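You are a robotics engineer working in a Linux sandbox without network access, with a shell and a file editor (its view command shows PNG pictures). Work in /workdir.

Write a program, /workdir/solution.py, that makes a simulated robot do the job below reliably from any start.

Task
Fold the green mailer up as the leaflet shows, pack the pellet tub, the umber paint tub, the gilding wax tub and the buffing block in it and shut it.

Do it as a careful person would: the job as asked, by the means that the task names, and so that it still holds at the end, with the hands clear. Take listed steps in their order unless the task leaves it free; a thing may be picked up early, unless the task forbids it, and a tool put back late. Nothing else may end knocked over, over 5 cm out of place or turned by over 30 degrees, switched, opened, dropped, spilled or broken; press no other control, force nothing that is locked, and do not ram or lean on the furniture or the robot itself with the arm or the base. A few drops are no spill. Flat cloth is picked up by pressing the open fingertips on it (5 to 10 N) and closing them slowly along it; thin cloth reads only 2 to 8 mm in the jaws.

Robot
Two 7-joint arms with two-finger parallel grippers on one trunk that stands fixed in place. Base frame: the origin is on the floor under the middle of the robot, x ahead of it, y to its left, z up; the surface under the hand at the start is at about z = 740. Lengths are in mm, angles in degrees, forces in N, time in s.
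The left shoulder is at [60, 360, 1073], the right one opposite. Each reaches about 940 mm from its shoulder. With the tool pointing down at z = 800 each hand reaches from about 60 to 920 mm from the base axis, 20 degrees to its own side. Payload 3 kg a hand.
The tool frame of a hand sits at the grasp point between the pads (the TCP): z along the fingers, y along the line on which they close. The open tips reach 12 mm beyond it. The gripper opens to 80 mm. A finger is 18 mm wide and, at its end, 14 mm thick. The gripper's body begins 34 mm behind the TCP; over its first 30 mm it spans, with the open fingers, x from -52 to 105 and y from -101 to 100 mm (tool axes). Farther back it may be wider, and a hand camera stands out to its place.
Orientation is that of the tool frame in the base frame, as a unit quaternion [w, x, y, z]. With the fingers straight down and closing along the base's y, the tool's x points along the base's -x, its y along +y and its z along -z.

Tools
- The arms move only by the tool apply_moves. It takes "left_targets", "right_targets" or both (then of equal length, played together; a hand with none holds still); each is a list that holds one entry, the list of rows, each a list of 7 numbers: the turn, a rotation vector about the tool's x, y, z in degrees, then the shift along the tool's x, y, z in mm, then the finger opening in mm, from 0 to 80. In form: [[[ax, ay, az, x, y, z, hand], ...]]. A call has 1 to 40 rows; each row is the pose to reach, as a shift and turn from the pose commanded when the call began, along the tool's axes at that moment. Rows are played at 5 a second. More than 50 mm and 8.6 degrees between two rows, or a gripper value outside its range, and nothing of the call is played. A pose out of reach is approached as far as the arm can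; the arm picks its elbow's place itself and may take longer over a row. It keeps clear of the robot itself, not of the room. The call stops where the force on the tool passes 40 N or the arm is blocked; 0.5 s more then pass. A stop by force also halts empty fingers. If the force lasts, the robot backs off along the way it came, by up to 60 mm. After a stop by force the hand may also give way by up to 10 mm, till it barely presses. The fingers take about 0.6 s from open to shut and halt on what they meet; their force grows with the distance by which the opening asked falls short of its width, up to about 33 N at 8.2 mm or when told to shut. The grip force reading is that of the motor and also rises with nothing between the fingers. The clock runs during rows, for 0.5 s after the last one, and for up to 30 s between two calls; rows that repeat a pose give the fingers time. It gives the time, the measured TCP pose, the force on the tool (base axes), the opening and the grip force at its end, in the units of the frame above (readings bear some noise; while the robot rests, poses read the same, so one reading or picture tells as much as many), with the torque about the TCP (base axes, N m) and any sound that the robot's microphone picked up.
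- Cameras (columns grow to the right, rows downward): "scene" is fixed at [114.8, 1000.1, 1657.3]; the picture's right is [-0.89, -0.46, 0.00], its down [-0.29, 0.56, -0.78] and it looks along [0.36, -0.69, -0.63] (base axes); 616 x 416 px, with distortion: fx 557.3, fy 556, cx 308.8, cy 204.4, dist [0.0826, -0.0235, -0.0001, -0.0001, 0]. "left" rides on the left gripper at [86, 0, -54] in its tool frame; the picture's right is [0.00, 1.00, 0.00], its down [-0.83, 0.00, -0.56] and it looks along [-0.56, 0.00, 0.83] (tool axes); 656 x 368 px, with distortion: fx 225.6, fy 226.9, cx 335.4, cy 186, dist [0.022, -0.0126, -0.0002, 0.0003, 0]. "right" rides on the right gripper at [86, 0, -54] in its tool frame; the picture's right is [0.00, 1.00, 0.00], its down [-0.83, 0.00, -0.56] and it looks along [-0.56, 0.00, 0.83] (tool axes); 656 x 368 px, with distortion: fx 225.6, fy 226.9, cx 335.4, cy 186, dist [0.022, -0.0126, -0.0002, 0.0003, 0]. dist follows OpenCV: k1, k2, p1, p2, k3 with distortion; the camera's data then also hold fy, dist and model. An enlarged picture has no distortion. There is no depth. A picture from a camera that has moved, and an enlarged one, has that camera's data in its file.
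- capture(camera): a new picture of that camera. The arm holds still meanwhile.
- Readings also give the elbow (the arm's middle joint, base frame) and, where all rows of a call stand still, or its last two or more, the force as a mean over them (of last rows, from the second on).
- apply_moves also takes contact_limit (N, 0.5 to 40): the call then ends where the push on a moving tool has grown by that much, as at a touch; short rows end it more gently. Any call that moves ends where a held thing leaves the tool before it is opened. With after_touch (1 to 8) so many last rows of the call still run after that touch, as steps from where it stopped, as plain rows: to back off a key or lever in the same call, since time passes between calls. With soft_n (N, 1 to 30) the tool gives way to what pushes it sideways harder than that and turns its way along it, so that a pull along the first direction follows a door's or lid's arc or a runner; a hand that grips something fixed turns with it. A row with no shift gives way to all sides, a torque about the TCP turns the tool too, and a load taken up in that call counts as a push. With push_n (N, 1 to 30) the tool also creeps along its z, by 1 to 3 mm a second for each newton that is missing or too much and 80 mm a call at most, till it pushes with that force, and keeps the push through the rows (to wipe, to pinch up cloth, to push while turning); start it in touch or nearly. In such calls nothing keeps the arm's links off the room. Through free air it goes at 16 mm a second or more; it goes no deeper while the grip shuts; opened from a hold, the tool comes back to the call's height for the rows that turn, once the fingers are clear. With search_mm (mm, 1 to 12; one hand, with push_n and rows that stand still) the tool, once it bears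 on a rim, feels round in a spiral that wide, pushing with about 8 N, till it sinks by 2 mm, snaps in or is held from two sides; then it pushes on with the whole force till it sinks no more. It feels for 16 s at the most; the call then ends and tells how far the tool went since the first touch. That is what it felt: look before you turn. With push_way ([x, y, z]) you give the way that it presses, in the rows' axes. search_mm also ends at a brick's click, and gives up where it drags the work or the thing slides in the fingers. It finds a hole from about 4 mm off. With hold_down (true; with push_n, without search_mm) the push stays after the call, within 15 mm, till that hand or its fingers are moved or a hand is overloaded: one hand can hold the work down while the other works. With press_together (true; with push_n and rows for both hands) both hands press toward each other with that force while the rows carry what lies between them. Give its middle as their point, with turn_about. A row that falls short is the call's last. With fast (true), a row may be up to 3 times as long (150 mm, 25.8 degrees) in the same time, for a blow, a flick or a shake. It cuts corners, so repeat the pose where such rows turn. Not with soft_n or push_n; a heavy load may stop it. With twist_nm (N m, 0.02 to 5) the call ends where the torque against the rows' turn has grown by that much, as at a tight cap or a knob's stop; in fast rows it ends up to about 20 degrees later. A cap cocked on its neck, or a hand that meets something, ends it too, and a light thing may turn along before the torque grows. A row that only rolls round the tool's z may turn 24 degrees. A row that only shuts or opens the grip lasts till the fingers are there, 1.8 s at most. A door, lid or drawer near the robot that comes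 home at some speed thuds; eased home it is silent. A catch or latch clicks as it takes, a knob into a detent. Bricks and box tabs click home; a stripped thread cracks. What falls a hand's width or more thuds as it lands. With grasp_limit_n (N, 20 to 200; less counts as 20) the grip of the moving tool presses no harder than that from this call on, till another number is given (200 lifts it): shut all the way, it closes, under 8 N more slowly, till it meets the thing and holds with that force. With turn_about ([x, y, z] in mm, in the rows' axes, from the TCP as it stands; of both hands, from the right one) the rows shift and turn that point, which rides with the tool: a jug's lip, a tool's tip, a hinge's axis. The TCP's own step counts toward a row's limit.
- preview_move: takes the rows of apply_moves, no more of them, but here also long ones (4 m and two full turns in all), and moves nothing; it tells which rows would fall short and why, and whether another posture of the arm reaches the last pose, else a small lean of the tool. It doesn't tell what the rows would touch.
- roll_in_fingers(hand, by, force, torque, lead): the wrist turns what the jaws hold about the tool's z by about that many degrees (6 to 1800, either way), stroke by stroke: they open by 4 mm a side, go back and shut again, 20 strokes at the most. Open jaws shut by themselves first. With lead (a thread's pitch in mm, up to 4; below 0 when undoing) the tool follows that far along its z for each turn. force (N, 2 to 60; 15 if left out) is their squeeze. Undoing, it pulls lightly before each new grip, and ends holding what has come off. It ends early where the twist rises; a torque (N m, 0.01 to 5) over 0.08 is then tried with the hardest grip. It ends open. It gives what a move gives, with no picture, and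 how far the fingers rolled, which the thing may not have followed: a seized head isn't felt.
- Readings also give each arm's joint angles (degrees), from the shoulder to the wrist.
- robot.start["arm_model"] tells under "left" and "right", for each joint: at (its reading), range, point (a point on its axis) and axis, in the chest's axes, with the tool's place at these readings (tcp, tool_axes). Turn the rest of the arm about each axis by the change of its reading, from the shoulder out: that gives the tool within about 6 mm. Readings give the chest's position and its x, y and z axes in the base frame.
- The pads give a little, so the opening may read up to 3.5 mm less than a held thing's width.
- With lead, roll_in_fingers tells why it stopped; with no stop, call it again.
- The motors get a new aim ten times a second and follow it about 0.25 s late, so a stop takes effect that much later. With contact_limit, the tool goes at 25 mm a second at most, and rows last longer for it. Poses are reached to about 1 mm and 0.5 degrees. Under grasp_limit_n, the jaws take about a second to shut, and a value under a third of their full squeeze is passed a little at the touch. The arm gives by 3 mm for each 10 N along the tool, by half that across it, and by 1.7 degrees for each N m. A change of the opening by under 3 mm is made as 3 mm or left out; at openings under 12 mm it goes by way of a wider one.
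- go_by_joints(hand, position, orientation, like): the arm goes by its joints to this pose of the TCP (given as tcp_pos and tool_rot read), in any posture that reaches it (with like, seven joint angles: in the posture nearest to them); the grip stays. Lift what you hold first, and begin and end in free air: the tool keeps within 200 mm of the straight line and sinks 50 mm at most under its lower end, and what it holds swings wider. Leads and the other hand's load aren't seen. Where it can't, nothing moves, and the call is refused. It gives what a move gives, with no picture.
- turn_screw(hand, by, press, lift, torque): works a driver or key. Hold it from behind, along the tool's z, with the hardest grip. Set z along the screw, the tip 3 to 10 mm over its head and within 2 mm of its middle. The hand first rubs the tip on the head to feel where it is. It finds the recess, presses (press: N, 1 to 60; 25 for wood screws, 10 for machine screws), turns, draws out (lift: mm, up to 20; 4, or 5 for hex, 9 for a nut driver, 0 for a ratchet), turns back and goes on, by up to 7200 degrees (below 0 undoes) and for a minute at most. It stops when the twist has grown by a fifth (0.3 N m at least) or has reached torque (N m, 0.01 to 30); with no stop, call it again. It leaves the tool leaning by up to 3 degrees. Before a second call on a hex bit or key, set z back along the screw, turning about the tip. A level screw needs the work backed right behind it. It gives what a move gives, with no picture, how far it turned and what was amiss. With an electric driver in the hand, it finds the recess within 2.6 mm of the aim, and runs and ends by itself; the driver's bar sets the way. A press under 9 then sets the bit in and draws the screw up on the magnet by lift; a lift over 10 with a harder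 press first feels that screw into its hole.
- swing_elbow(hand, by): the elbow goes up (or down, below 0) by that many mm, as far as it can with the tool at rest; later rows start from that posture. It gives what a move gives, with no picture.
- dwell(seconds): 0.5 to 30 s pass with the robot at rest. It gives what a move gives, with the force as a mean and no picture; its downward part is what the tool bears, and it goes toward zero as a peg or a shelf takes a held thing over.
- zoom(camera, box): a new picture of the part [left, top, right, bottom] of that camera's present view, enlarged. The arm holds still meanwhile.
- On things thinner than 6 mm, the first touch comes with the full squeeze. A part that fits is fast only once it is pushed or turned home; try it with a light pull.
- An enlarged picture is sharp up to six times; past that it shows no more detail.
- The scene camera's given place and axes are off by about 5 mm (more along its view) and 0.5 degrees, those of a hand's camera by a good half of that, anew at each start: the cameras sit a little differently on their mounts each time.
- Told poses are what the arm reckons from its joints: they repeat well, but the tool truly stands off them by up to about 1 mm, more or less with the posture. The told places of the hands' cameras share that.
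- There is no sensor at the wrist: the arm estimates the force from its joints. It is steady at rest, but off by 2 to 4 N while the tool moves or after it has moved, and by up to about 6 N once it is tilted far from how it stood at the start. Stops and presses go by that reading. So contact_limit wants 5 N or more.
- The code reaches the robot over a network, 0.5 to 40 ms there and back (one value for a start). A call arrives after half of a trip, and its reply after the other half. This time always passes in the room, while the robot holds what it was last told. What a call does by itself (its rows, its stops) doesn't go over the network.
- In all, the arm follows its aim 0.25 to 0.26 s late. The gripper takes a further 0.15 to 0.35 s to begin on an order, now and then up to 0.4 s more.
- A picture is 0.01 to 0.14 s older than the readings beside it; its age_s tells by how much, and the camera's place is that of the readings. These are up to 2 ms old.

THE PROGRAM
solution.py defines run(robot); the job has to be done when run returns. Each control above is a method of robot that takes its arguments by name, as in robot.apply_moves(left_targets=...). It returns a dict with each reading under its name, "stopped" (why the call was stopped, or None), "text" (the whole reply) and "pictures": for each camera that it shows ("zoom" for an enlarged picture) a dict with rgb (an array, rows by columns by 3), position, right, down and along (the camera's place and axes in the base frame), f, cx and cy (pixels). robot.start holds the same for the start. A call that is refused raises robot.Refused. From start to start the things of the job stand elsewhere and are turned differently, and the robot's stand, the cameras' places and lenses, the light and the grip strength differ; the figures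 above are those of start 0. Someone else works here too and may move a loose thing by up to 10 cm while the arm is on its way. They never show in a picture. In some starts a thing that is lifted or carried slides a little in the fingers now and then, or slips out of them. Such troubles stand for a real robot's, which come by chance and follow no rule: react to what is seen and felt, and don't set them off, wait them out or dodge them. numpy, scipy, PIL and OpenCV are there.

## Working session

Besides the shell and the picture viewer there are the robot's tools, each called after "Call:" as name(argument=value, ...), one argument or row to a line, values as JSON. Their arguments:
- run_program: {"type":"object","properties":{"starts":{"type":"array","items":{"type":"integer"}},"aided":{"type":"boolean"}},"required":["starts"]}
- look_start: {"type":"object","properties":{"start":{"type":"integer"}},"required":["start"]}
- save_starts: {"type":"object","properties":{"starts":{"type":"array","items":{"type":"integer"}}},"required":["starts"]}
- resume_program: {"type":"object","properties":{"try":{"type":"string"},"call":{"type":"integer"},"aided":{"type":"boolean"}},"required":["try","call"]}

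Start 0 reads:
time_s: 0.0
left_tcp_pos: [450.8, 260.9, 1082.2]
left_tool_rot: [0.0, -0.001, 1.0, 0.0]
left_contact_force: [0.0, 0.0, 0.0]
left_torque: [0.0, 0.0, 0.0]
left_grip_width: 80.0
left_grip_force: 0.1
left_joint angles: [5.7, -26.1, 7.9, 143.3, 3.9, 62.6, 11.0]
left_elbow: [-6.0, 355.0, 1393.0]
right_tcp_pos: [537.8, -148.1, 1046.5]
right_tool_rot: [0.001, 0.0, 1.0, 0.0]
right_contact_force: [0.0, 0.0, 0.0]
right_torque: [0.0, 0.0, 0.0]
right_grip_width: 80.0
right_grip_force: 0.1
right_joint angles: [18.7, -2.8, 5.2, 125.7, 0.2, 57.0, 23.8]
right_elbow: [121.0, -331.9, 1393.1]
chest position: [0.0, -0.0, 1072.9]
chest axes: [[1.0, 0.0004, 0.0], [-0.0004, 1.0, 0.0], [0.0, 0.0, 1.0]]
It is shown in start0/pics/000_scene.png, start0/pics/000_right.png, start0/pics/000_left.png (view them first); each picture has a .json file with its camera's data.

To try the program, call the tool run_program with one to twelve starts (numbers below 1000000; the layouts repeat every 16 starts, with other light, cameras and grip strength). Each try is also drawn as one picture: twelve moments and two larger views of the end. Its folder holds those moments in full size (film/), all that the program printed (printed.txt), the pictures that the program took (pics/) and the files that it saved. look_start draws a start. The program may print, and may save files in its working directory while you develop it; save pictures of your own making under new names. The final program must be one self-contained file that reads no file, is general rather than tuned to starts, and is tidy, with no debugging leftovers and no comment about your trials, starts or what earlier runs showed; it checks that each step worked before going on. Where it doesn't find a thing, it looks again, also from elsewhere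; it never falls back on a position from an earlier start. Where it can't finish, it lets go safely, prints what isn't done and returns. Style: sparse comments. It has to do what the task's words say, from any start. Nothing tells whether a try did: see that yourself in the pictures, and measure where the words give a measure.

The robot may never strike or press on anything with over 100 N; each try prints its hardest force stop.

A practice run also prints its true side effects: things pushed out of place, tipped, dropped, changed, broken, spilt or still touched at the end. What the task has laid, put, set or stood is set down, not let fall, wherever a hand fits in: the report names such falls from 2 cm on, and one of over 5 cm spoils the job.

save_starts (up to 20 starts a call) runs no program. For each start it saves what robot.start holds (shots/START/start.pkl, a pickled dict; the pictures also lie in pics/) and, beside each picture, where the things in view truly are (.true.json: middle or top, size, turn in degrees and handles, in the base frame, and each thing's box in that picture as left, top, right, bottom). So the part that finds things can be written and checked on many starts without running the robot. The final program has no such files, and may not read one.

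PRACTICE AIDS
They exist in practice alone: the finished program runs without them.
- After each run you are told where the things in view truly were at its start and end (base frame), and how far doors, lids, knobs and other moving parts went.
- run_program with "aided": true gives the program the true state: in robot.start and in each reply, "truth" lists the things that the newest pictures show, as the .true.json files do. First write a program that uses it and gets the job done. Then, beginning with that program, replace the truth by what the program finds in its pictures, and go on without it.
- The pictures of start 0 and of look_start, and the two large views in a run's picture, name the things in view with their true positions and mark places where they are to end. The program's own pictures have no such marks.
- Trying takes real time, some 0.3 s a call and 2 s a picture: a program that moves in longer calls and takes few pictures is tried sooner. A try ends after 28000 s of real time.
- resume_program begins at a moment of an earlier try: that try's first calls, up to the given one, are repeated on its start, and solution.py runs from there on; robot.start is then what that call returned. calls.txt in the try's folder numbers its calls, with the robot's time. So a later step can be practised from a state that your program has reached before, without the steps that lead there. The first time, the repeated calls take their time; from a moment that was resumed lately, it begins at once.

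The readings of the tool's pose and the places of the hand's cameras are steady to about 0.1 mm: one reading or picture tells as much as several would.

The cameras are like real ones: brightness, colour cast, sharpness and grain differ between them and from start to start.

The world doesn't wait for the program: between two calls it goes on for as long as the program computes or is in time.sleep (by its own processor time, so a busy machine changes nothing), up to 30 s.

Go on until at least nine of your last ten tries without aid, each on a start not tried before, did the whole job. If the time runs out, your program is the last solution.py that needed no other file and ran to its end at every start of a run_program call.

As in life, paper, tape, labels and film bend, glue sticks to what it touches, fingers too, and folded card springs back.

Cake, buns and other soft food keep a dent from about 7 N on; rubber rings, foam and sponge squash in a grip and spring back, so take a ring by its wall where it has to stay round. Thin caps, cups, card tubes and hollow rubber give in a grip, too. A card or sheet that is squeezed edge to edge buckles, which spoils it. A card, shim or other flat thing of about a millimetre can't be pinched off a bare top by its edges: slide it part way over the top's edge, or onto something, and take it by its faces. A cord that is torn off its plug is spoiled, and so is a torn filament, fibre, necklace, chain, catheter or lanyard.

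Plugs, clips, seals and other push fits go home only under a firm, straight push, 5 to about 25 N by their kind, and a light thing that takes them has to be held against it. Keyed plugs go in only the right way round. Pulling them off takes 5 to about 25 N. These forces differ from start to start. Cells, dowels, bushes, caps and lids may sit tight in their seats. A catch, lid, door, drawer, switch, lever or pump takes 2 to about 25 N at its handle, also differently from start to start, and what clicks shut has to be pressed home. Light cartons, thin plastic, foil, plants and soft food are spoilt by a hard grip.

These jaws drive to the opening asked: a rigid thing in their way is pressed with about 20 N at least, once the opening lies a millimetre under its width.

```bash
cd /workdir; ls -laR . | head -50; cat start0/pics/*.json; nproc; free -g; python3 -c "import cv2, scipy, numpy; print(cv2.__version__, scipy.__version__, numpy.__version__)"
```

```text
.:
total 16
drwxr-xr-x  4 agent agent 4096 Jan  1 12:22 .
drwxr-xr-x 22 root  root  4096 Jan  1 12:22 ..
drwxr-xr-x  2 agent agent 4096 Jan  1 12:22 pics
drwxr-xr-x  3 agent agent 4096 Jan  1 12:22 start0

./pics:
total 8
drwxr-xr-x 2 agent agent 4096 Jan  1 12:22 .
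drwxr-xr-x 4 agent agent 4096 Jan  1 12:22 ..

./start0:
total 12
drwxr-xr-x 3 agent agent 4096 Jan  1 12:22 .
drwxr-xr-x 4 agent agent 4096 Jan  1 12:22 ..
drwxr-xr-x 2 agent agent 4096 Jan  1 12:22 pics

./start0/pics:
total 1104
drwxr-xr-x 2 agent agent   4096 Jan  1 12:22 .
drwxr-xr-x 3 agent agent   4096 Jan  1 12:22 ..
-rw-r--r-- 1 agent agent    270 Jan  1  1970 000_left.json
-rw-r--r-- 1 agent agent 358433 Jan  1  1970 000_left.png
-rw-r--r-- 1 agent agent    272 Jan  1  1970 000_right.json
-rw-r--r-- 1 agent agent 328274 Jan  1  1970 000_right.png
-rw-r--r-- 1 agent agent    275 Jan  1  1970 000_scene.json
-rw-r--r-- 1 agent agent 414404 Jan  1  1970 000_scene.png
{"position": [364.4, 261.3, 1135.8], "right": [-0.0007, 1.0, -0.0007], "down": [0.827, 0.001, 0.5622], "along": [0.5622, -0.0002, -0.827], "f": 225.6, "cx": 335.4, "cy": 186.0, "fy": 226.9, "dist": [0.022, -0.0126, -0.0002, 0.0003, 0], "model": "radial", "age_s": 0.099}{"position": [451.4, -148.6, 1100.5], "right": [0.0012, 1.0, -0.0008], "down": [0.8256, -0.0005, 0.5642], "along": [0.5642, -0.0013, -0.8256], "f": 225.6, "cx": 335.4, "cy": 186.0, "fy": 226.9, "dist": [0.022, -0.0126, -0.0002, 0.0003, 0], "model": "radial", "age_s": 0.1}{"position": [114.8, 1000.1, 1657.3], "right": [-0.8879, -0.46, 0.0], "down": [-0.289, 0.5578, -0.7781], "along": [0.3579, -0.6909, -0.6282], "f": 557.3, "cx": 308.8, "cy": 204.4, "fy": 556.0, "dist": [0.0826, -0.0235, -0.0001, -0.0001, 0], "model": "radial", "age_s": 0.097}2
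               total        used        free      shared  buff/cache   available
Mem:               3           0           3           0           0           3
Swap:              0           0           0
4.12.0 1.16.1 2.3.5
```

View /workdir/start0/pics/000_scene.png

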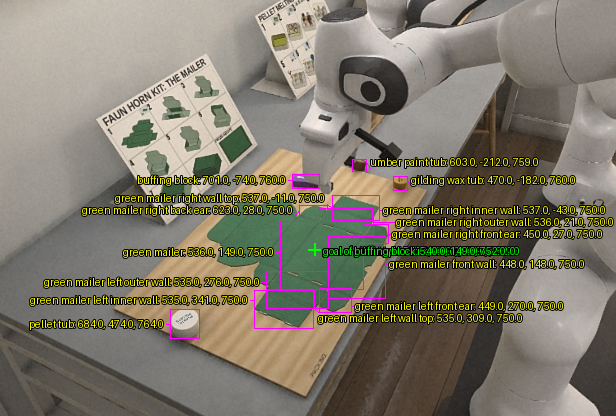

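View /workdir/start0/pics/000_right.png

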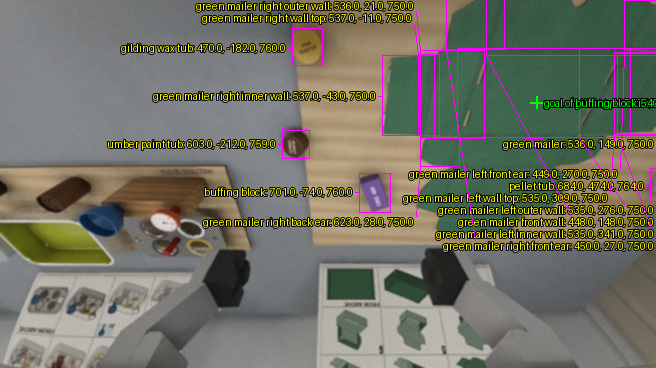

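View /workdir/start0/pics/000_left.png

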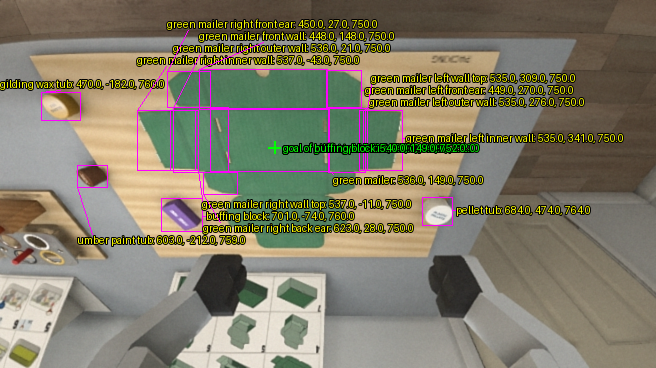

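Call:
save_starts(
  starts=[0,1,2,3,4,5,6,7,8,9,10,11,12,13,14,15],
)

```text
shots/0: start.pkl, pics/000_scene.true.json, pics/000_right.true.json, pics/000_left.true.json
shots/1: start.pkl, pics/000_scene.true.json, pics/000_right.true.json, pics/000_left.true.json
shots/2: start.pkl, pics/000_scene.true.json, pics/000_right.true.json, pics/000_left.true.json
shots/3: start.pkl, pics/000_scene.true.json, pics/000_right.true.json, pics/000_left.true.json
shots/4: start.pkl, pics/000_scene.true.json, pics/000_right.true.json, pics/000_left.true.json
shots/5: start.pkl, pics/000_scene.true.json, pics/000_right.true.json, pics/000_left.true.json
shots/6: start.pkl, pics/000_scene.true.json, pics/000_right.true.json, pics/000_left.true.json
shots/7: start.pkl, pics/000_scene.true.json, pics/000_right.true.json, pics/000_left.true.json
shots/8: start.pkl, pics/000_scene.true.json, pics/000_right.true.json, pics/000_left.true.json
shots/9: start.pkl, pics/000_scene.true.json, pics/000_right.true.json, pics/000_left.true.json
shots/10: start.pkl, pics/000_scene.true.json, pics/000_right.true.json, pics/000_left.true.json
shots/11: start.pkl, pics/000_scene.true.json, pics/000_right.true.json, pics/000_left.true.json
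shots/12: start.pkl, pics/000_scene.true.json, pics/000_right.true.json, pics/000_left.true.json
shots/13: start.pkl, pics/000_scene.true.json, pics/000_right.true.json, pics/000_left.true.json
shots/14: start.pkl, pics/000_scene.true.json, pics/000_right.true.json, pics/000_left.true.json
shots/15: start.pkl, pics/000_scene.true.json, pics/000_right.true.json, pics/000_left.true.json
```

```bash
cd /workdir; ls -R shots/0; cat shots/0/pics/000_scene.true.json; echo; python3 -c "
import pickle
s=pickle.load(open('shots/0/start.pkl','rb'))
for k,v in s.items():
    if k=='pictures':
        for c,p in v.items(): print(c,{a:(b if a!='rgb' else b.shape) for a,b in p.items()})
    else: print(k,repr(v))
"
```

```text
shots/0:
pics
start.pkl

shots/0/pics:
000_left.json
000_left.png
000_left.true.json
000_right.json
000_right.png
000_right.true.json
000_scene.json
000_scene.png
000_scene.true.json
{"time_s": 0.0, "things": [{"name": "green mailer", "centre": [536.0, 149.0, 750.0], "size": [196.0, 118.0, 3.0], "yaw": -90.0, "tilt": 0, "foot_top_z": [749.0, 752.0], "box": [280, 221, 363, 289]}, {"name": "pellet tub", "centre": [684.0, 474.0, 764.0], "size": [53.0, 53.0, 30.0], "yaw": 68.0, "tilt": 0, "foot_top_z": [749.0, 779.0], "box": [170, 309, 199, 338]}, {"name": "green mailer inside", "top": [540.0, 149.0, 752.0], "size": [152.0, 91.0], "yaw": -90.0}, {"name": "umber paint tub", "centre": [603.0, -212.0, 759.0], "size": [37.0, 37.0, 26.0], "yaw": -1.0, "tilt": 21, "foot_top_z": [740.0, 778.0], "box": [352, 159, 366, 171]}, {"name": "gilding wax tub", "centre": [470.0, -182.0, 760.0], "size": [37.0, 37.0, 22.0], "yaw": -73.0, "tilt": 0, "foot_top_z": [749.0, 771.0], "box": [393, 176, 407, 190]}, {"name": "buffing block", "centre": [701.0, -74.0, 760.0], "size": [70.0, 36.0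, 22.0], "yaw": -158.0, "tilt": 0, "foot_top_z": [749.0, 771.0], "box": [292, 174, 319, 188]}, {"name": "green mailer right inner wall", "centre": [537.0, -43.0, 750.0], "handles": [[537.0, -64.0, 750.0]], "moves": "turns", "axis": [-1.0, 0.0, 0.0], "pivot": [537.0, -14.0, 750.0], "now": -0.0, "shut_open": [90.0, 0.0], "box": [332, 195, 379, 220]}, {"name": "green mailer right wall top", "centre": [537.0, -11.0, 750.0], "moves": "turns", "axis": [-1.0, 0.0, 0.0], "pivot": [537.0, -7.0, 750.0], "now": -0.0, "shut_open": [90.0, 0.0], "box": [331, 207, 372, 221]}, {"name": "green mailer left front ear", "centre": [449.0, 270.0, 750.0], "handles": [[452.0, 290.0, 750.0]], "moves": "turns", "axis": [1.0, 0.0, 0.0], "pivot": [447.0, 243.0, 750.0], "now": -0.0, "shut_open": [90.0, 0.0], "box": [319, 288, 351, 312]}, {"name": "green mailer right outer wall", "centre": [536.0, 21.0, 750.0], "moves": "turns", "axis": [-1.0, 0.0, 0.0], "pivot": [536.0, 51.0, 750.0], "now": 0.0, "shut_open": [90.0, 0.0], "box": [319, 208, 373, 235]}, {"name": "green mailer left outer wall", "centre": [535.0, 276.0, 750.0], "moves": "turns", "axis": [1.0, 0.0, 0.0], "pivot": [535.0, 247.0, 750.0], "now": 0.0, "shut_open": [90.0, 0.0], "box": [266, 271, 328, 308]}, {"name": "green mailer left wall top", "centre": [535.0, 309.0, 750.0], "moves": "turns", "axis": [1.0, 0.0, 0.0], "pivot": [535.0, 305.0, 750.0], "now": -0.0, "shut_open": [90.0, 0.0], "box": [267, 289, 314, 308]}, {"name": "green mailer front wall", "centre": [448.0, 148.0, 750.0], "moves": "turns", "axis": [0.0, 1.0, 0.0], "pivot": [477.0, 149.0, 750.0], "now": 0.0, "shut_open": [90.0, 0.0], "box": [328, 236, 385, 298]}, {"name": "green mailer left inner wall", "centre": [535.0, 341.0, 750.0], "handles": [[535.0, 361.0, 750.0]], "moves":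 "turns", "axis": [1.0, 0.0, 0.0], "pivot": [535.0, 312.0, 750.0], "now": -0.0, "shut_open": [90.0, 0.0], "box": [254, 290, 313, 328]}, {"name": "green mailer right back ear", "centre": [623.0, 28.0, 750.0], "handles": [[619.0, 7.0, 750.0]], "moves": "turns", "axis": [-1.0, 0.0, 0.0], "pivot": [625.0, 54.0, 750.0], "now": 0.0, "shut_open": [90.0, 0.0], "box": [299, 205, 327, 221]}, {"name": "green mailer right front ear", "centre": [450.0, 27.0, 750.0], "handles": [[454.0, 7.0, 750.0]], "moves": "turns", "axis": [-1.0, 0.0, 0.0], "pivot": [448.0, 54.0, 750.0], "now": -0.0, "shut_open": [90.0, 0.0], "box": [363, 224, 388, 243]}]}
stopped None
text 'time_s: 0.0\nleft_tcp_pos: [450.8, 260.9, 1082.2]\nleft_tool_rot: [0.0, -0.001, 1.0, 0.0]\nleft_contact_force: [0.0, 0.0, 0.0]\nleft_torque: [0.0, 0.0, 0.0]\nleft_grip_width: 80.0\nleft_grip_force: 0.1\nleft_joint angles: [5.7, -26.1, 7.9, 143.3, 3.9, 62.6, 11.0]\nleft_elbow: [-6.0, 355.0, 1393.0]\nright_tcp_pos: [537.8, -148.1, 1046.5]\nright_tool_rot: [0.001, 0.0, 1.0, 0.0]\nright_contact_force: [0.0, 0.0, 0.0]\nright_torque: [0.0, 0.0, 0.0]\nright_grip_width: 80.0\nright_grip_force: 0.1\nright_joint angles: [18.7, -2.8, 5.2, 125.7, 0.2, 57.0, 23.8]\nright_elbow: [121.0, -331.9, 1393.1]\nchest position: [0.0, -0.0, 1072.9]\nchest axes: [[1.0, 0.0004, 0.0], [-0.0004, 1.0, 0.0], [0.0, 0.0, 1.0]]'
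time_s 0.0
left_tcp_pos [450.8, 260.9, 1082.2]
left_tool_rot [0.0, -0.001, 1.0, 0.0]
left_contact_force [0.0, 0.0, 0.0]
left_torque [0.0, 0.0, 0.0]
left_grip_width 80.0
left_grip_force 0.1
left_joint angles [5.7, -26.1, 7.9, 143.3, 3.9, 62.6, 11.0]
left_elbow [-6.0, 355.0, 1393.0]
right_tcp_pos [537.8, -148.1, 1046.5]
right_tool_rot [0.001, 0.0, 1.0, 0.0]
right_contact_force [0.0, 0.0, 0.0]
right_torque [0.0, 0.0, 0.0]
right_grip_width 80.0
right_grip_force 0.1
right_joint angles [18.7, -2.8, 5.2, 125.7, 0.2, 57.0, 23.8]
right_elbow [121.0, -331.9, 1393.1]
chest position [0.0, -0.0, 1072.9]
chest axes [[1.0, 0.0004, 0.0], [-0.0004, 1.0, 0.0], [0.0, 0.0, 1.0]]
scene {'position': array([ 114.8, 1000.1, 1657.3]), 'right': array([-0.8879, -0.46  ,  0.    ]), 'down': array([-0.289 ,  0.5578, -0.7781]), 'along': array([ 0.3579, -0.6909, -0.6282]), 'f': 557.3, 'cx': 308.8, 'cy': 204.4, 'fy': 556.0, 'dist': array([ 0.0826, -0.0235, -0.0001, -0.0001,  0.    ]), 'model': 'radial', 'age_s': 0.097, 'rgb': (416, 616, 3)}
right {'position': array([ 451.4, -148.6, 1100.5]), 'right': array([ 1.2e-03,  1.0e+00, -8.0e-04]), 'down': array([ 8.256e-01, -5.000e-04,  5.642e-01]), 'along': array([ 0.5642, -0.0013, -0.8256]), 'f': 225.6, 'cx': 335.4, 'cy': 186.0, 'fy': 226.9, 'dist': array([ 0.022 , -0.0126, -0.0002,  0.0003,  0.    ]), 'model': 'radial', 'age_s': 0.1, 'rgb': (368, 656, 3)}
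left {'position': array([ 364.4,  261.3, 1135.8]), 'right': array([-7.e-04,  1.e+00, -7.e-04]), 'down': array([0.827 , 0.001 , 0.5622]), 'along': array([ 5.622e-01, -2.000e-04, -8.270e-01]), 'f': 225.6, 'cx': 335.4, 'cy': 186.0, 'fy': 226.9, 'dist': array([ 0.022 , -0.0126, -0.0002,  0.0003,  0.    ]), 'model': 'radial', 'age_s': 0.099, 'rgb': (368, 656, 3)}
arm_model {'left': {'at': [5.73, -26.07, 7.85, 143.32, 3.88, 62.6, 11.03], 'range': [[-164.0, 164.0], [-99.0, 99.0], [-164.0, 164.0], [6.0, 174.0], [-164.0, 164.0], [-33.0, 179.0], [-209.0, 119.0]], 'point': [[60.0, 360.0, 0.0], [60.0, 360.0, 0.0], [-78.2, 373.9, 283.9], [-6.2, 355.3, 319.8], [364.5, 277.6, 216.1], [364.5, 277.6, 216.1], [450.9, 260.8, 109.1]], 'axis': [[0.0, 0.0, -1.0], [0.0998, 0.995, 0.0], [0.4373, -0.0438, -0.8983], [0.2209, 0.9734, 0.06], [-0.8715, 0.1694, 0.4603], [0.1908, 0.9816, 0.0], [0.0002, 0.0, 1.0]], 'slides': [False, False, False, False, False, False, False], 'tcp': [450.9, 260.8, 9.1], 'tool_axes': [[-1.0, -0.0005, 0.0002], [-0.0005, 1.0, 0.0], [-0.0002, 0.0, -1.0]]}, 'right': {'at': [18.65, -2.84, 5.22, 125.75, 0.22, 56.99, 23.81], 'range': [[-164.0, 164.0], [-99.0, 99.0], [-164.0, 164.0], [6.0, 174.0], [-164.0, 164.0], [-33.0, 179.0], [-209.0, 119.0]], 'point': [[60.0, -360.0, 0.0], [60.0, -360.0, 0.0], [45.2, -365.0, 315.6], [120.5, -331.7, 319.7], [456.6, -183.7, 180.3], [456.6, -183.7, 180.3], [537.3, -148.3, 73.4]], 'axis': [[0.0, 0.0, 1.0], [-0.3198, 0.9475, 0.0], [-0.047, -0.0159, 0.9988], [-0.4046, 0.9145, -0.0045], [0.7687, 0.3374, -0.5434], [-0.4026, 0.9154, -0.0012], [0.0019, -0.0005, -1.0]], 'slides': [False, False, False, False, False, False, False], 'tcp': [537.5, -148.3, -26.6], 'tool_axes': [[-1.0, 0.0012, -0.0019], [0.0012, 1.0, -0.0005], [0.0019, -0.0005, -1.0]]}}
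```

```bash
cd /workdir; cat > tmp_mont.py <<'E'
import pickle, numpy as np, cv2, json
for cam in ['scene','left','right']:
    ims=[]
    for i in range(16):
        s=pickle.load(open(f'shots/{i}/start.pkl','rb'))
        im=s['pictures'][cam]['rgb'][:,:,::-1].copy()
        cv2.putText(im,str(i),(5,25),0,0.9,(0,0,255),2)
        ims.append(im)
    for h in range(2):
        rows=[np.hstack(ims[h*8+r*2:h*8+r*2+2]) for r in range(4)]
        cv2.imwrite(f'pics/m_{cam}_{h}.png',np.vstack(rows))
for i in range(16):
    s=pickle.load(open(f'shots/{i}/start.pkl','rb'))
    print(i,s['left_tcp_pos'],s['right_tcp_pos'],s['chest position'],s['chest axes'][0], s['pictures']['scene']['position'])
    d={}
    for c in ['scene','left','right']:
        for t in json.load(open(f'shots/{i}/pics/000_{c}.true.json'))['things']:
            d[t['name']]=t
    for n in ['green mailer','green mailer inside','pellet tub','umber paint tub','gilding wax tub','buffing block']:
        t=d.get(n)
        if t: print('   ',n,t.get('centre',t.get('top')),t['size'],t['yaw'],t.get('tilt'),t.get('foot_top_z'))
        else: print('   ',n,'not seen')
    print('   ',[n for n in d if not n.startswith('green mailer') and n not in ['pellet tub','umber paint tub','gilding wax tub','buffing block']])
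E
python3 tmp_mont.py
```

```text
0 [450.8, 260.9, 1082.2] [537.8, -148.1, 1046.5] [0.0, -0.0, 1072.9] [1.0, 0.0004, 0.0] [ 114.8 1000.1 1657.3]
    green mailer [536.0, 149.0, 750.0] [196.0, 118.0, 3.0] -90.0 0 [749.0, 752.0]
    green mailer inside [540.0, 149.0, 752.0] [152.0, 91.0] -90.0 None None
    pellet tub [684.0, 474.0, 764.0] [53.0, 53.0, 30.0] 68.0 0 [749.0, 779.0]
    umber paint tub [603.0, -212.0, 759.0] [37.0, 37.0, 26.0] -1.0 21 [740.0, 778.0]
    gilding wax tub [470.0, -182.0, 760.0] [37.0, 37.0, 22.0] -73.0 0 [749.0, 771.0]
    buffing block [701.0, -74.0, 760.0] [70.0, 36.0, 22.0] -158.0 0 [749.0, 771.0]
    []
1 [522.8, 316.5, 1041.5] [683.3, -133.2, 1040.7] [-0.1, -0.1, 1073.1] [1.0, 0.0, 0.0] [   3.5 1019.6 1610. ]
    green mailer [489.0, 192.0, 750.0] [196.0, 118.0, 3.0] -91.0 0 [749.0, 752.0]
    green mailer inside [493.0, 192.0, 752.0] [152.0, 91.0] -91.0 None None
    pellet tub [633.0, 459.0, 764.0] [53.0, 53.0, 30.0] -80.0 0 [749.0, 779.0]
    umber paint tub [396.0, -13.0, 762.0] [37.0, 37.0, 26.0] -24.0 0 [749.0, 775.0]
    gilding wax tub [609.0, -58.0, 760.0] [37.0, 37.0, 22.0] 69.0 0 [749.0, 771.0]
    buffing block [613.0, -133.0, 760.0] [70.0, 36.0, 22.0] -61.0 0 [749.0, 771.0]
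    ['dial thermometer', 'packing board']
2 [653.3, 215.8, 1001.1] [484.3, -211.6, 1018.2] [-0.1, 0.0, 1073.1] [1.0, 0.0004, 0.0] [ -34.3 -873.7 1493.5]
    green mailer [488.0, 25.0, 750.0] [196.0, 118.0, 3.0] -90.0 0 [749.0, 752.0]
    green mailer inside [492.0, 25.0, 752.0] [152.0, 91.0] -90.0 None None
    pellet tub [606.0, 318.0, 764.0] [53.0, 53.0, 30.0] 142.0 0 [749.0, 779.0]
    umber paint tub [612.0, -305.0, 762.0] [37.0, 37.0, 26.0] 128.0 0 [749.0, 775.0]
    gilding wax tub [678.0, -233.0, 760.0] [37.0, 37.0, 22.0] -76.0 0 [749.0, 771.0]
    buffing block [590.0, -212.0, 760.0] [70.0, 36.0, 22.0] 51.0 0 [749.0, 771.0]
    []
3 [530.2, 208.3, 994.8] [667.5, -195.5, 1006.2] [0.0, 0.1, 1072.9] [1.0, 0.0004, 0.0] [  28.3 1067.6 1557.1]
    green mailer [491.0, 137.0, 750.0] [196.0, 118.0, 3.0] -89.0 0 [749.0, 752.0]
    green mailer inside [495.0, 137.0, 752.0] [152.0, 91.0] -89.0 None None
    pellet tub [607.0, 459.0, 764.0] [53.0, 53.0, 30.0] -111.0 0 [749.0, 779.0]
    umber paint tub [540.0, -255.0, 753.0] [37.0, 37.0, 26.0] -24.0 0 [740.0, 766.0]
    gilding wax tub [592.0, -193.0, 760.0] [37.0, 37.0, 22.0] -87.0 0 [749.0, 771.0]
    buffing block [513.0, -152.0, 760.0] [70.0, 36.0, 22.0] 80.0 0 [749.0, 771.0]
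    ['packing board', 'dial thermometer']
4 [661.2, 221.1, 1063.7] [447.7, -287.7, 1063.6] [-0.0, 0.0, 1073.2] [1.0, 0.0, 0.0] [ 270.5  860.5 1734.6]
    green mailer [530.0, 54.0, 750.0] [196.0, 118.0, 3.0] -85.0 0 [749.0, 752.0]
    green mailer inside [534.0, 54.0, 752.0] [152.0, 91.0] -85.0 None None
    pellet tub [661.0, 312.0, 764.0] [53.0, 53.0, 30.0] -17.0 0 [749.0, 779.0]
    umber paint tub [527.0, -209.0, 762.0] [37.0, 37.0, 26.0] -76.0 0 [749.0, 775.0]
    gilding wax tub [552.0, -366.0, 751.0] [37.0, 37.0, 22.0] -49.0 0 [740.0, 762.0]
    buffing block [725.0, -234.0, 760.0] [70.0, 36.0, 22.0] 176.0 0 [749.0, 771.0]
    ['packing board']
5 [577.8, 178.3, 1004.2] [613.7, -325.7, 1007.4] [0.2, 0.0, 1073.0] [1.0, 0.0004, 0.0] [ 195.  -877.1 1737.4]
    green mailer [683.0, -24.0, 750.0] [196.0, 118.0, 3.0] 37.0 0 [749.0, 752.0]
    green mailer inside [681.0, -20.0, 752.0] [152.0, 91.0] 37.0 None None
    pellet tub [664.0, 293.0, 764.0] [53.0, 53.0, 30.0] -177.0 0 [749.0, 779.0]
    umber paint tub [743.0, -279.0, 762.0] [37.0, 37.0, 26.0] -91.0 0 [749.0, 775.0]
    gilding wax tub [693.0, -345.0, 756.0] [37.0, 37.0, 22.0] 87.0 17 [740.0, 772.0]
    buffing block [565.0, -351.0, 756.0] [70.0, 36.0, 22.0] 172.0 17 [740.0, 772.0]
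    ['dial thermometer', 'packing board']
6 [479.6, 73.4, 1006.3] [520.6, -380.5, 1059.0] [0.1, 0.1, 1072.8] [1.0, 0.0, 0.0] [ 241.3  663.2 1417.7]
    green mailer [439.0, -25.0, 750.0] [196.0, 118.0, 3.0] -90.0 0 [749.0, 752.0]
    green mailer inside [443.0, -25.0, 752.0] [152.0, 91.0] -90.0 None None
    pellet tub [563.0, 235.0, 764.0] [53.0, 53.0, 30.0] -109.0 0 [749.0, 779.0]
    umber paint tub [391.0, -387.0, 759.0] [37.0, 37.0, 26.0] -177.0 20 [740.0, 777.0]
    gilding wax tub [611.0, -311.0, 760.0] [37.0, 37.0, 22.0] -109.0 0 [749.0, 771.0]
    buffing block [538.0, -353.0, 760.0] [70.0, 36.0, 22.0] -58.0 0 [749.0, 771.0]
    ['packing board', 'dial thermometer']
7 [567.6, 284.9, 1050.7] [611.1, -259.2, 1078.0] [-0.0, -0.0, 1073.1] [1.0, 0.0004, 0.0] [ 217.9  879.3 1801.8]
    green mailer [513.0, 140.0, 750.0] [196.0, 118.0, 3.0] -91.0 0 [749.0, 752.0]
    green mailer inside [517.0, 140.0, 752.0] [152.0, 91.0] -91.0 None None
    pellet tub [639.0, 423.0, 764.0] [53.0, 53.0, 30.0] -138.0 0 [749.0, 779.0]
    umber paint tub [620.0, -238.0, 758.0] [37.0, 37.0, 26.0] -57.0 20 [738.0, 779.0]
    gilding wax tub [525.0, -160.0, 760.0] [37.0, 37.0, 22.0] 175.0 0 [749.0, 771.0]
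    buffing block [660.0, -86.0, 760.0] [70.0, 36.0, 22.0] -131.0 0 [749.0, 771.0]
    ['dial thermometer', 'packing board']
8 [518.4, 207.2, 985.4] [611.4, -249.6, 1041.2] [0.0, -0.1, 1072.9] [1.0, 0.0004, 0.0] [ 171.1  818.8 1753.6]
    green mailer [506.0, 107.0, 750.0] [196.0, 118.0, 3.0] -101.0 0 [749.0, 752.0]
    green mailer inside [510.0, 106.0, 752.0] [152.0, 91.0] -101.0 None None
    pellet tub [674.0, 305.0, 764.0] [53.0, 53.0, 30.0] 100.0 0 [749.0, 779.0]
    umber paint tub [479.0, -182.0, 762.0] [37.0, 37.0, 26.0] -18.0 0 [749.0, 775.0]
    gilding wax tub [552.0, -297.0, 751.0] [37.0, 37.0, 22.0] 5.0 0 [740.0, 762.0]
    buffing block [594.0, -167.0, 760.0] [70.0, 36.0, 22.0] -169.0 0 [749.0, 771.0]
    ['packing board', 'dial thermometer']
9 [510.7, 258.5, 997.0] [658.1, -140.6, 995.4] [-0.0, 0.1, 1073.0] [1.0, 0.0, 0.0] [ 214.3  716.3 1379. ]
    green mailer [548.0, 164.0, 750.0] [196.0, 118.0, 3.0] -89.0 0 [749.0, 752.0]
    green mailer inside [552.0, 164.0, 752.0] [152.0, 91.0] -89.0 None None
    pellet tub [699.0, 447.0, 764.0] [53.0, 53.0, 30.0] -168.0 0 [749.0, 779.0]
    umber paint tub [690.0, -82.0, 762.0] [37.0, 37.0, 26.0] 137.0 0 [749.0, 775.0]
    gilding wax tub [480.0, -99.0, 760.0] [37.0, 37.0, 22.0] 167.0 0 [749.0, 771.0]
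    buffing block [696.0, -161.0, 760.0] [70.0, 36.0, 22.0] -86.0 0 [749.0, 771.0]
    ['packing board']
10 [542.4, 212.6, 1031.0] [567.6, -333.4, 1054.6] [0.0, 0.1, 1072.9] [1.0, 0.0, 0.0] [ 363.2  566.3 1594.5]
    green mailer [539.0, 25.0, 750.0] [196.0, 118.0, 3.0] -90.0 0 [749.0, 752.0]
    green mailer inside [543.0, 25.0, 752.0] [152.0, 91.0] -90.0 None None
    pellet tub [699.0, 252.0, 764.0] [53.0, 53.0, 30.0] 91.0 0 [749.0, 779.0]
    umber paint tub [488.0, -322.0, 762.0] [37.0, 37.0, 26.0] -80.0 0 [749.0, 775.0]
    gilding wax tub [721.0, -153.0, 760.0] [37.0, 37.0, 22.0] -64.0 0 [749.0, 771.0]
    buffing block [592.0, -288.0, 760.0] [70.0, 36.0, 22.0] 12.0 0 [749.0, 771.0]
    ['dial thermometer']
11 [668.3, 166.2, 1012.4] [546.6, -384.9, 1061.0] [-0.1, -0.0, 1073.2] [1.0, 0.0, 0.0] [ 238.8  638.5 1850.6]
    green mailer [585.0, -20.0, 750.0] [196.0, 118.0, 3.0] -90.0 0 [749.0, 752.0]
    green mailer inside [589.0, -20.0, 752.0] [152.0, 91.0] -90.0 None None
    pellet tub [754.0, 204.0, 764.0] [53.0, 53.0, 30.0] 32.0 0 [749.0, 779.0]
    umber paint tub [761.0, -353.0, 762.0] [37.0, 37.0, 26.0] -101.0 0 [749.0, 775.0]
    gilding wax tub [519.0, -380.0, 757.0] [37.0, 37.0, 22.0] -85.0 21 [739.0, 775.0]
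    buffing block [613.0, -373.0, 760.0] [70.0, 36.0, 22.0] -113.0 13 [740.0, 779.0]
    ['packing board', 'dial thermometer']
12 [435.7, 276.0, 1090.4] [638.3, -225.1, 1061.3] [-0.0, -0.1, 1072.9] [1.0, 0.0004, 0.0] [  55.1 1344.4 1958.7]
    green mailer [618.0, 157.0, 750.0] [196.0, 118.0, 3.0] -70.0 0 [749.0, 752.0]
    green mailer inside [622.0, 159.0, 752.0] [152.0, 91.0] -70.0 None None
    pellet tub [680.0, 459.0, 764.0] [53.0, 53.0, 30.0] -163.0 0 [749.0, 779.0]
    umber paint tub [536.0, -227.0, 753.0] [37.0, 37.0, 26.0] -175.0 0 [740.0, 766.0]
    gilding wax tub [739.0, -98.0, 760.0] [37.0, 37.0, 22.0] -108.0 0 [749.0, 771.0]
    buffing block [718.0, -163.0, 760.0] [70.0, 36.0, 22.0] -170.0 0 [749.0, 771.0]
    ['dial thermometer', 'filling funnel']
13 [520.0, 133.5, 995.4] [483.5, -238.2, 1085.9] [0.1, -0.0, 1072.9] [1.0, 0.0004, 0.0] [ 130.9  600.2 1510.6]
    green mailer [548.0, 7.0, 750.0] [196.0, 118.0, 3.0] 20.0 0 [749.0, 752.0]
    green mailer inside [547.0, 11.0, 752.0] [152.0, 91.0] 20.0 None None
    pellet tub [591.0, 383.0, 764.0] [53.0, 53.0, 30.0] 50.0 0 [749.0, 779.0]
    umber paint tub [357.0, -172.0, 762.0] [37.0, 37.0, 26.0] -117.0 0 [749.0, 775.0]
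    gilding wax tub [475.0, -308.0, 757.0] [37.0, 37.0, 22.0] -176.0 23 [739.0, 775.0]
    buffing block [575.0, -260.0, 760.0] [70.0, 36.0, 22.0] 99.0 0 [749.0, 771.0]
    ['packing board']
14 [588.9, 241.3, 1048.2] [582.9, -280.4, 1016.6] [-0.0, 0.0, 1072.9] [1.0, 0.0004, 0.0] [  262.8 -1029.5  1521.4]
    green mailer [502.0, 77.0, 750.0] [196.0, 118.0, 3.0] -90.0 0 [749.0, 752.0]
    green mailer inside [506.0, 77.0, 752.0] [152.0, 91.0] -90.0 None None
    pellet tub [646.0, 342.0, 764.0] [53.0, 53.0, 30.0] 89.0 0 [749.0, 779.0]
    umber paint tub [468.0, -249.0, 762.0] [37.0, 37.0, 26.0] 158.0 0 [749.0, 775.0]
    gilding wax tub [630.0, -197.0, 760.0] [37.0, 37.0, 22.0] 118.0 0 [749.0, 771.0]
    buffing block [634.0, -282.0, 758.0] [70.0, 36.0, 22.0] 13.0 17 [740.0, 776.0]
    ['dial thermometer', 'filling funnel']
15 [536.9, 395.0, 1063.3] [561.6, -122.4, 1069.3] [-0.0, 0.0, 1073.0] [1.0, 0.0004, 0.0] [ 452.1  794.  1530.2]
    green mailer [477.0, 193.0, 750.0] [196.0, 118.0, 3.0] -93.0 0 [749.0, 752.0]
    green mailer inside [481.0, 193.0, 752.0] [152.0, 91.0] -93.0 None None
    pellet tub [622.0, 440.0, 764.0] [53.0, 53.0, 30.0] 27.0 0 [749.0, 779.0]
    umber paint tub [434.0, -73.0, 762.0] [37.0, 37.0, 26.0] -119.0 0 [749.0, 775.0]
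    gilding wax tub [652.0, -19.0, 760.0] [37.0, 37.0, 22.0] 100.0 0 [749.0, 771.0]
    buffing block [575.0, -89.0, 760.0] [70.0, 36.0, 22.0] 89.0 0 [749.0, 771.0]
    ['dial thermometer']
```

View /workdir/pics/m_scene_0.png

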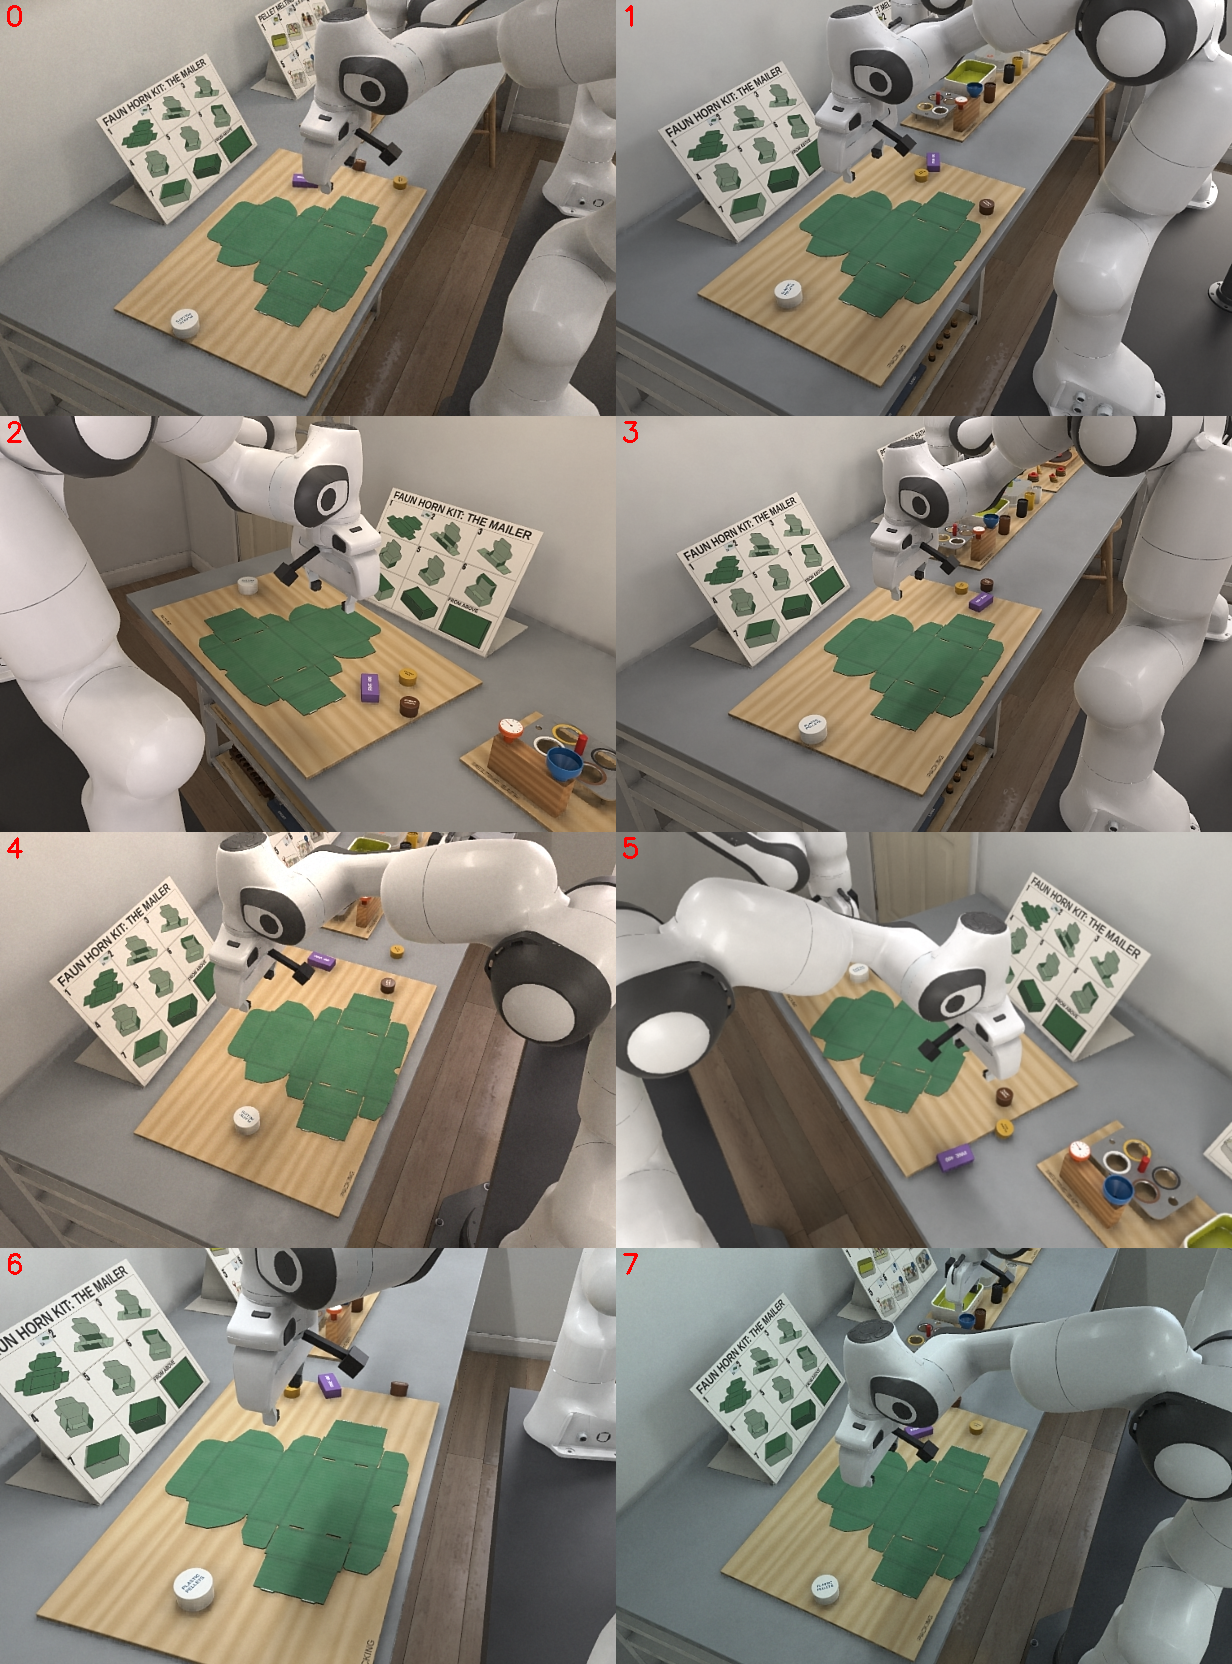

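View /workdir/pics/m_scene_1.png

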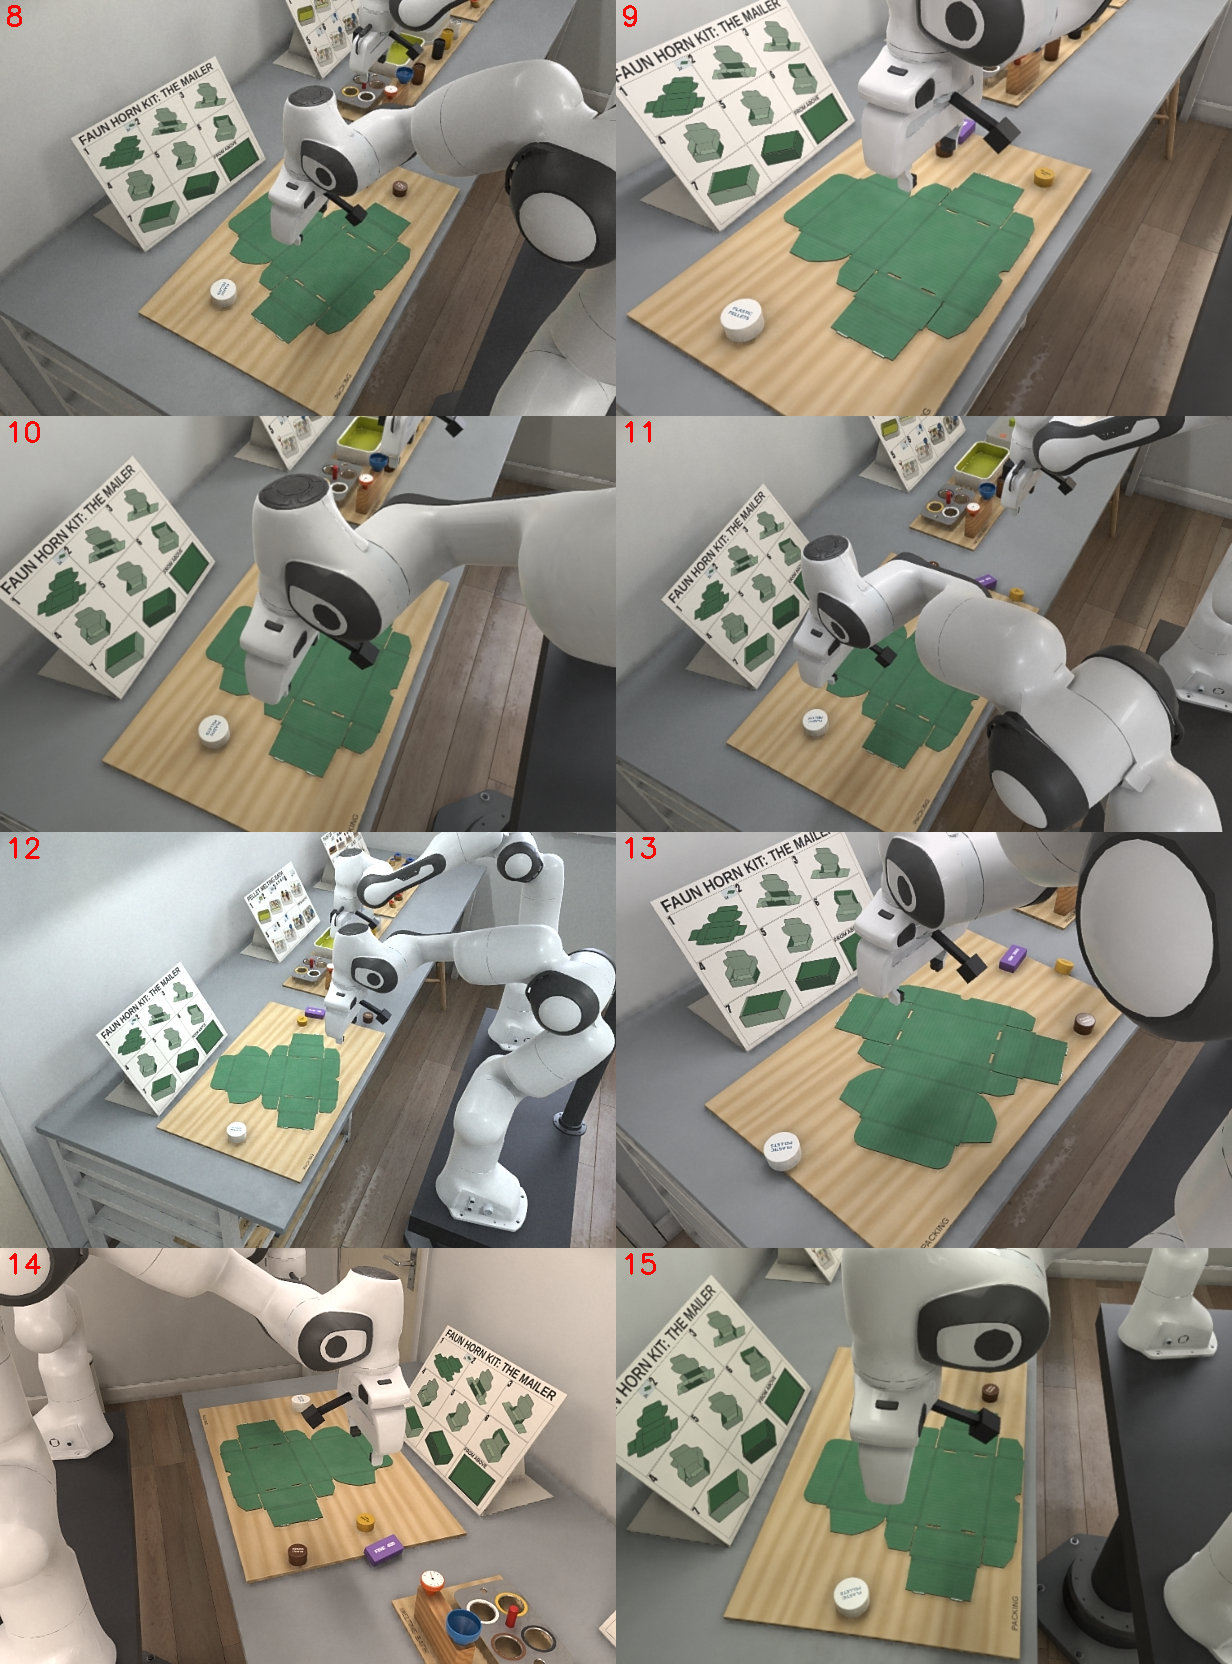

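```bash
cd /workdir; cat > solution.py <<'E'
import numpy as np, json, pickle
def run(robot):
    print(dir(robot))
    print(json.dumps(robot.start.get('truth')))
    r=robot.zoom(camera='scene',box=[0,30,245,240]); print(r['text'])
    print({k:v for k,v in r['pictures']['zoom'].items() if k!='rgb'}, r['pictures']['zoom']['rgb'].shape)
    for b in ([20,60,125,140],[75,50,180,130],[130,40,235,120],[40,110,145,190],[100,85,205,165],[140,70,245,150],[70,150,175,230]):
        robot.zoom(camera='scene',box=b)
    r=robot.zoom(camera='scene',box=[150,160,440,380])
    print(json.dumps(r.get('truth')))
E
```

```text
(no output)
```

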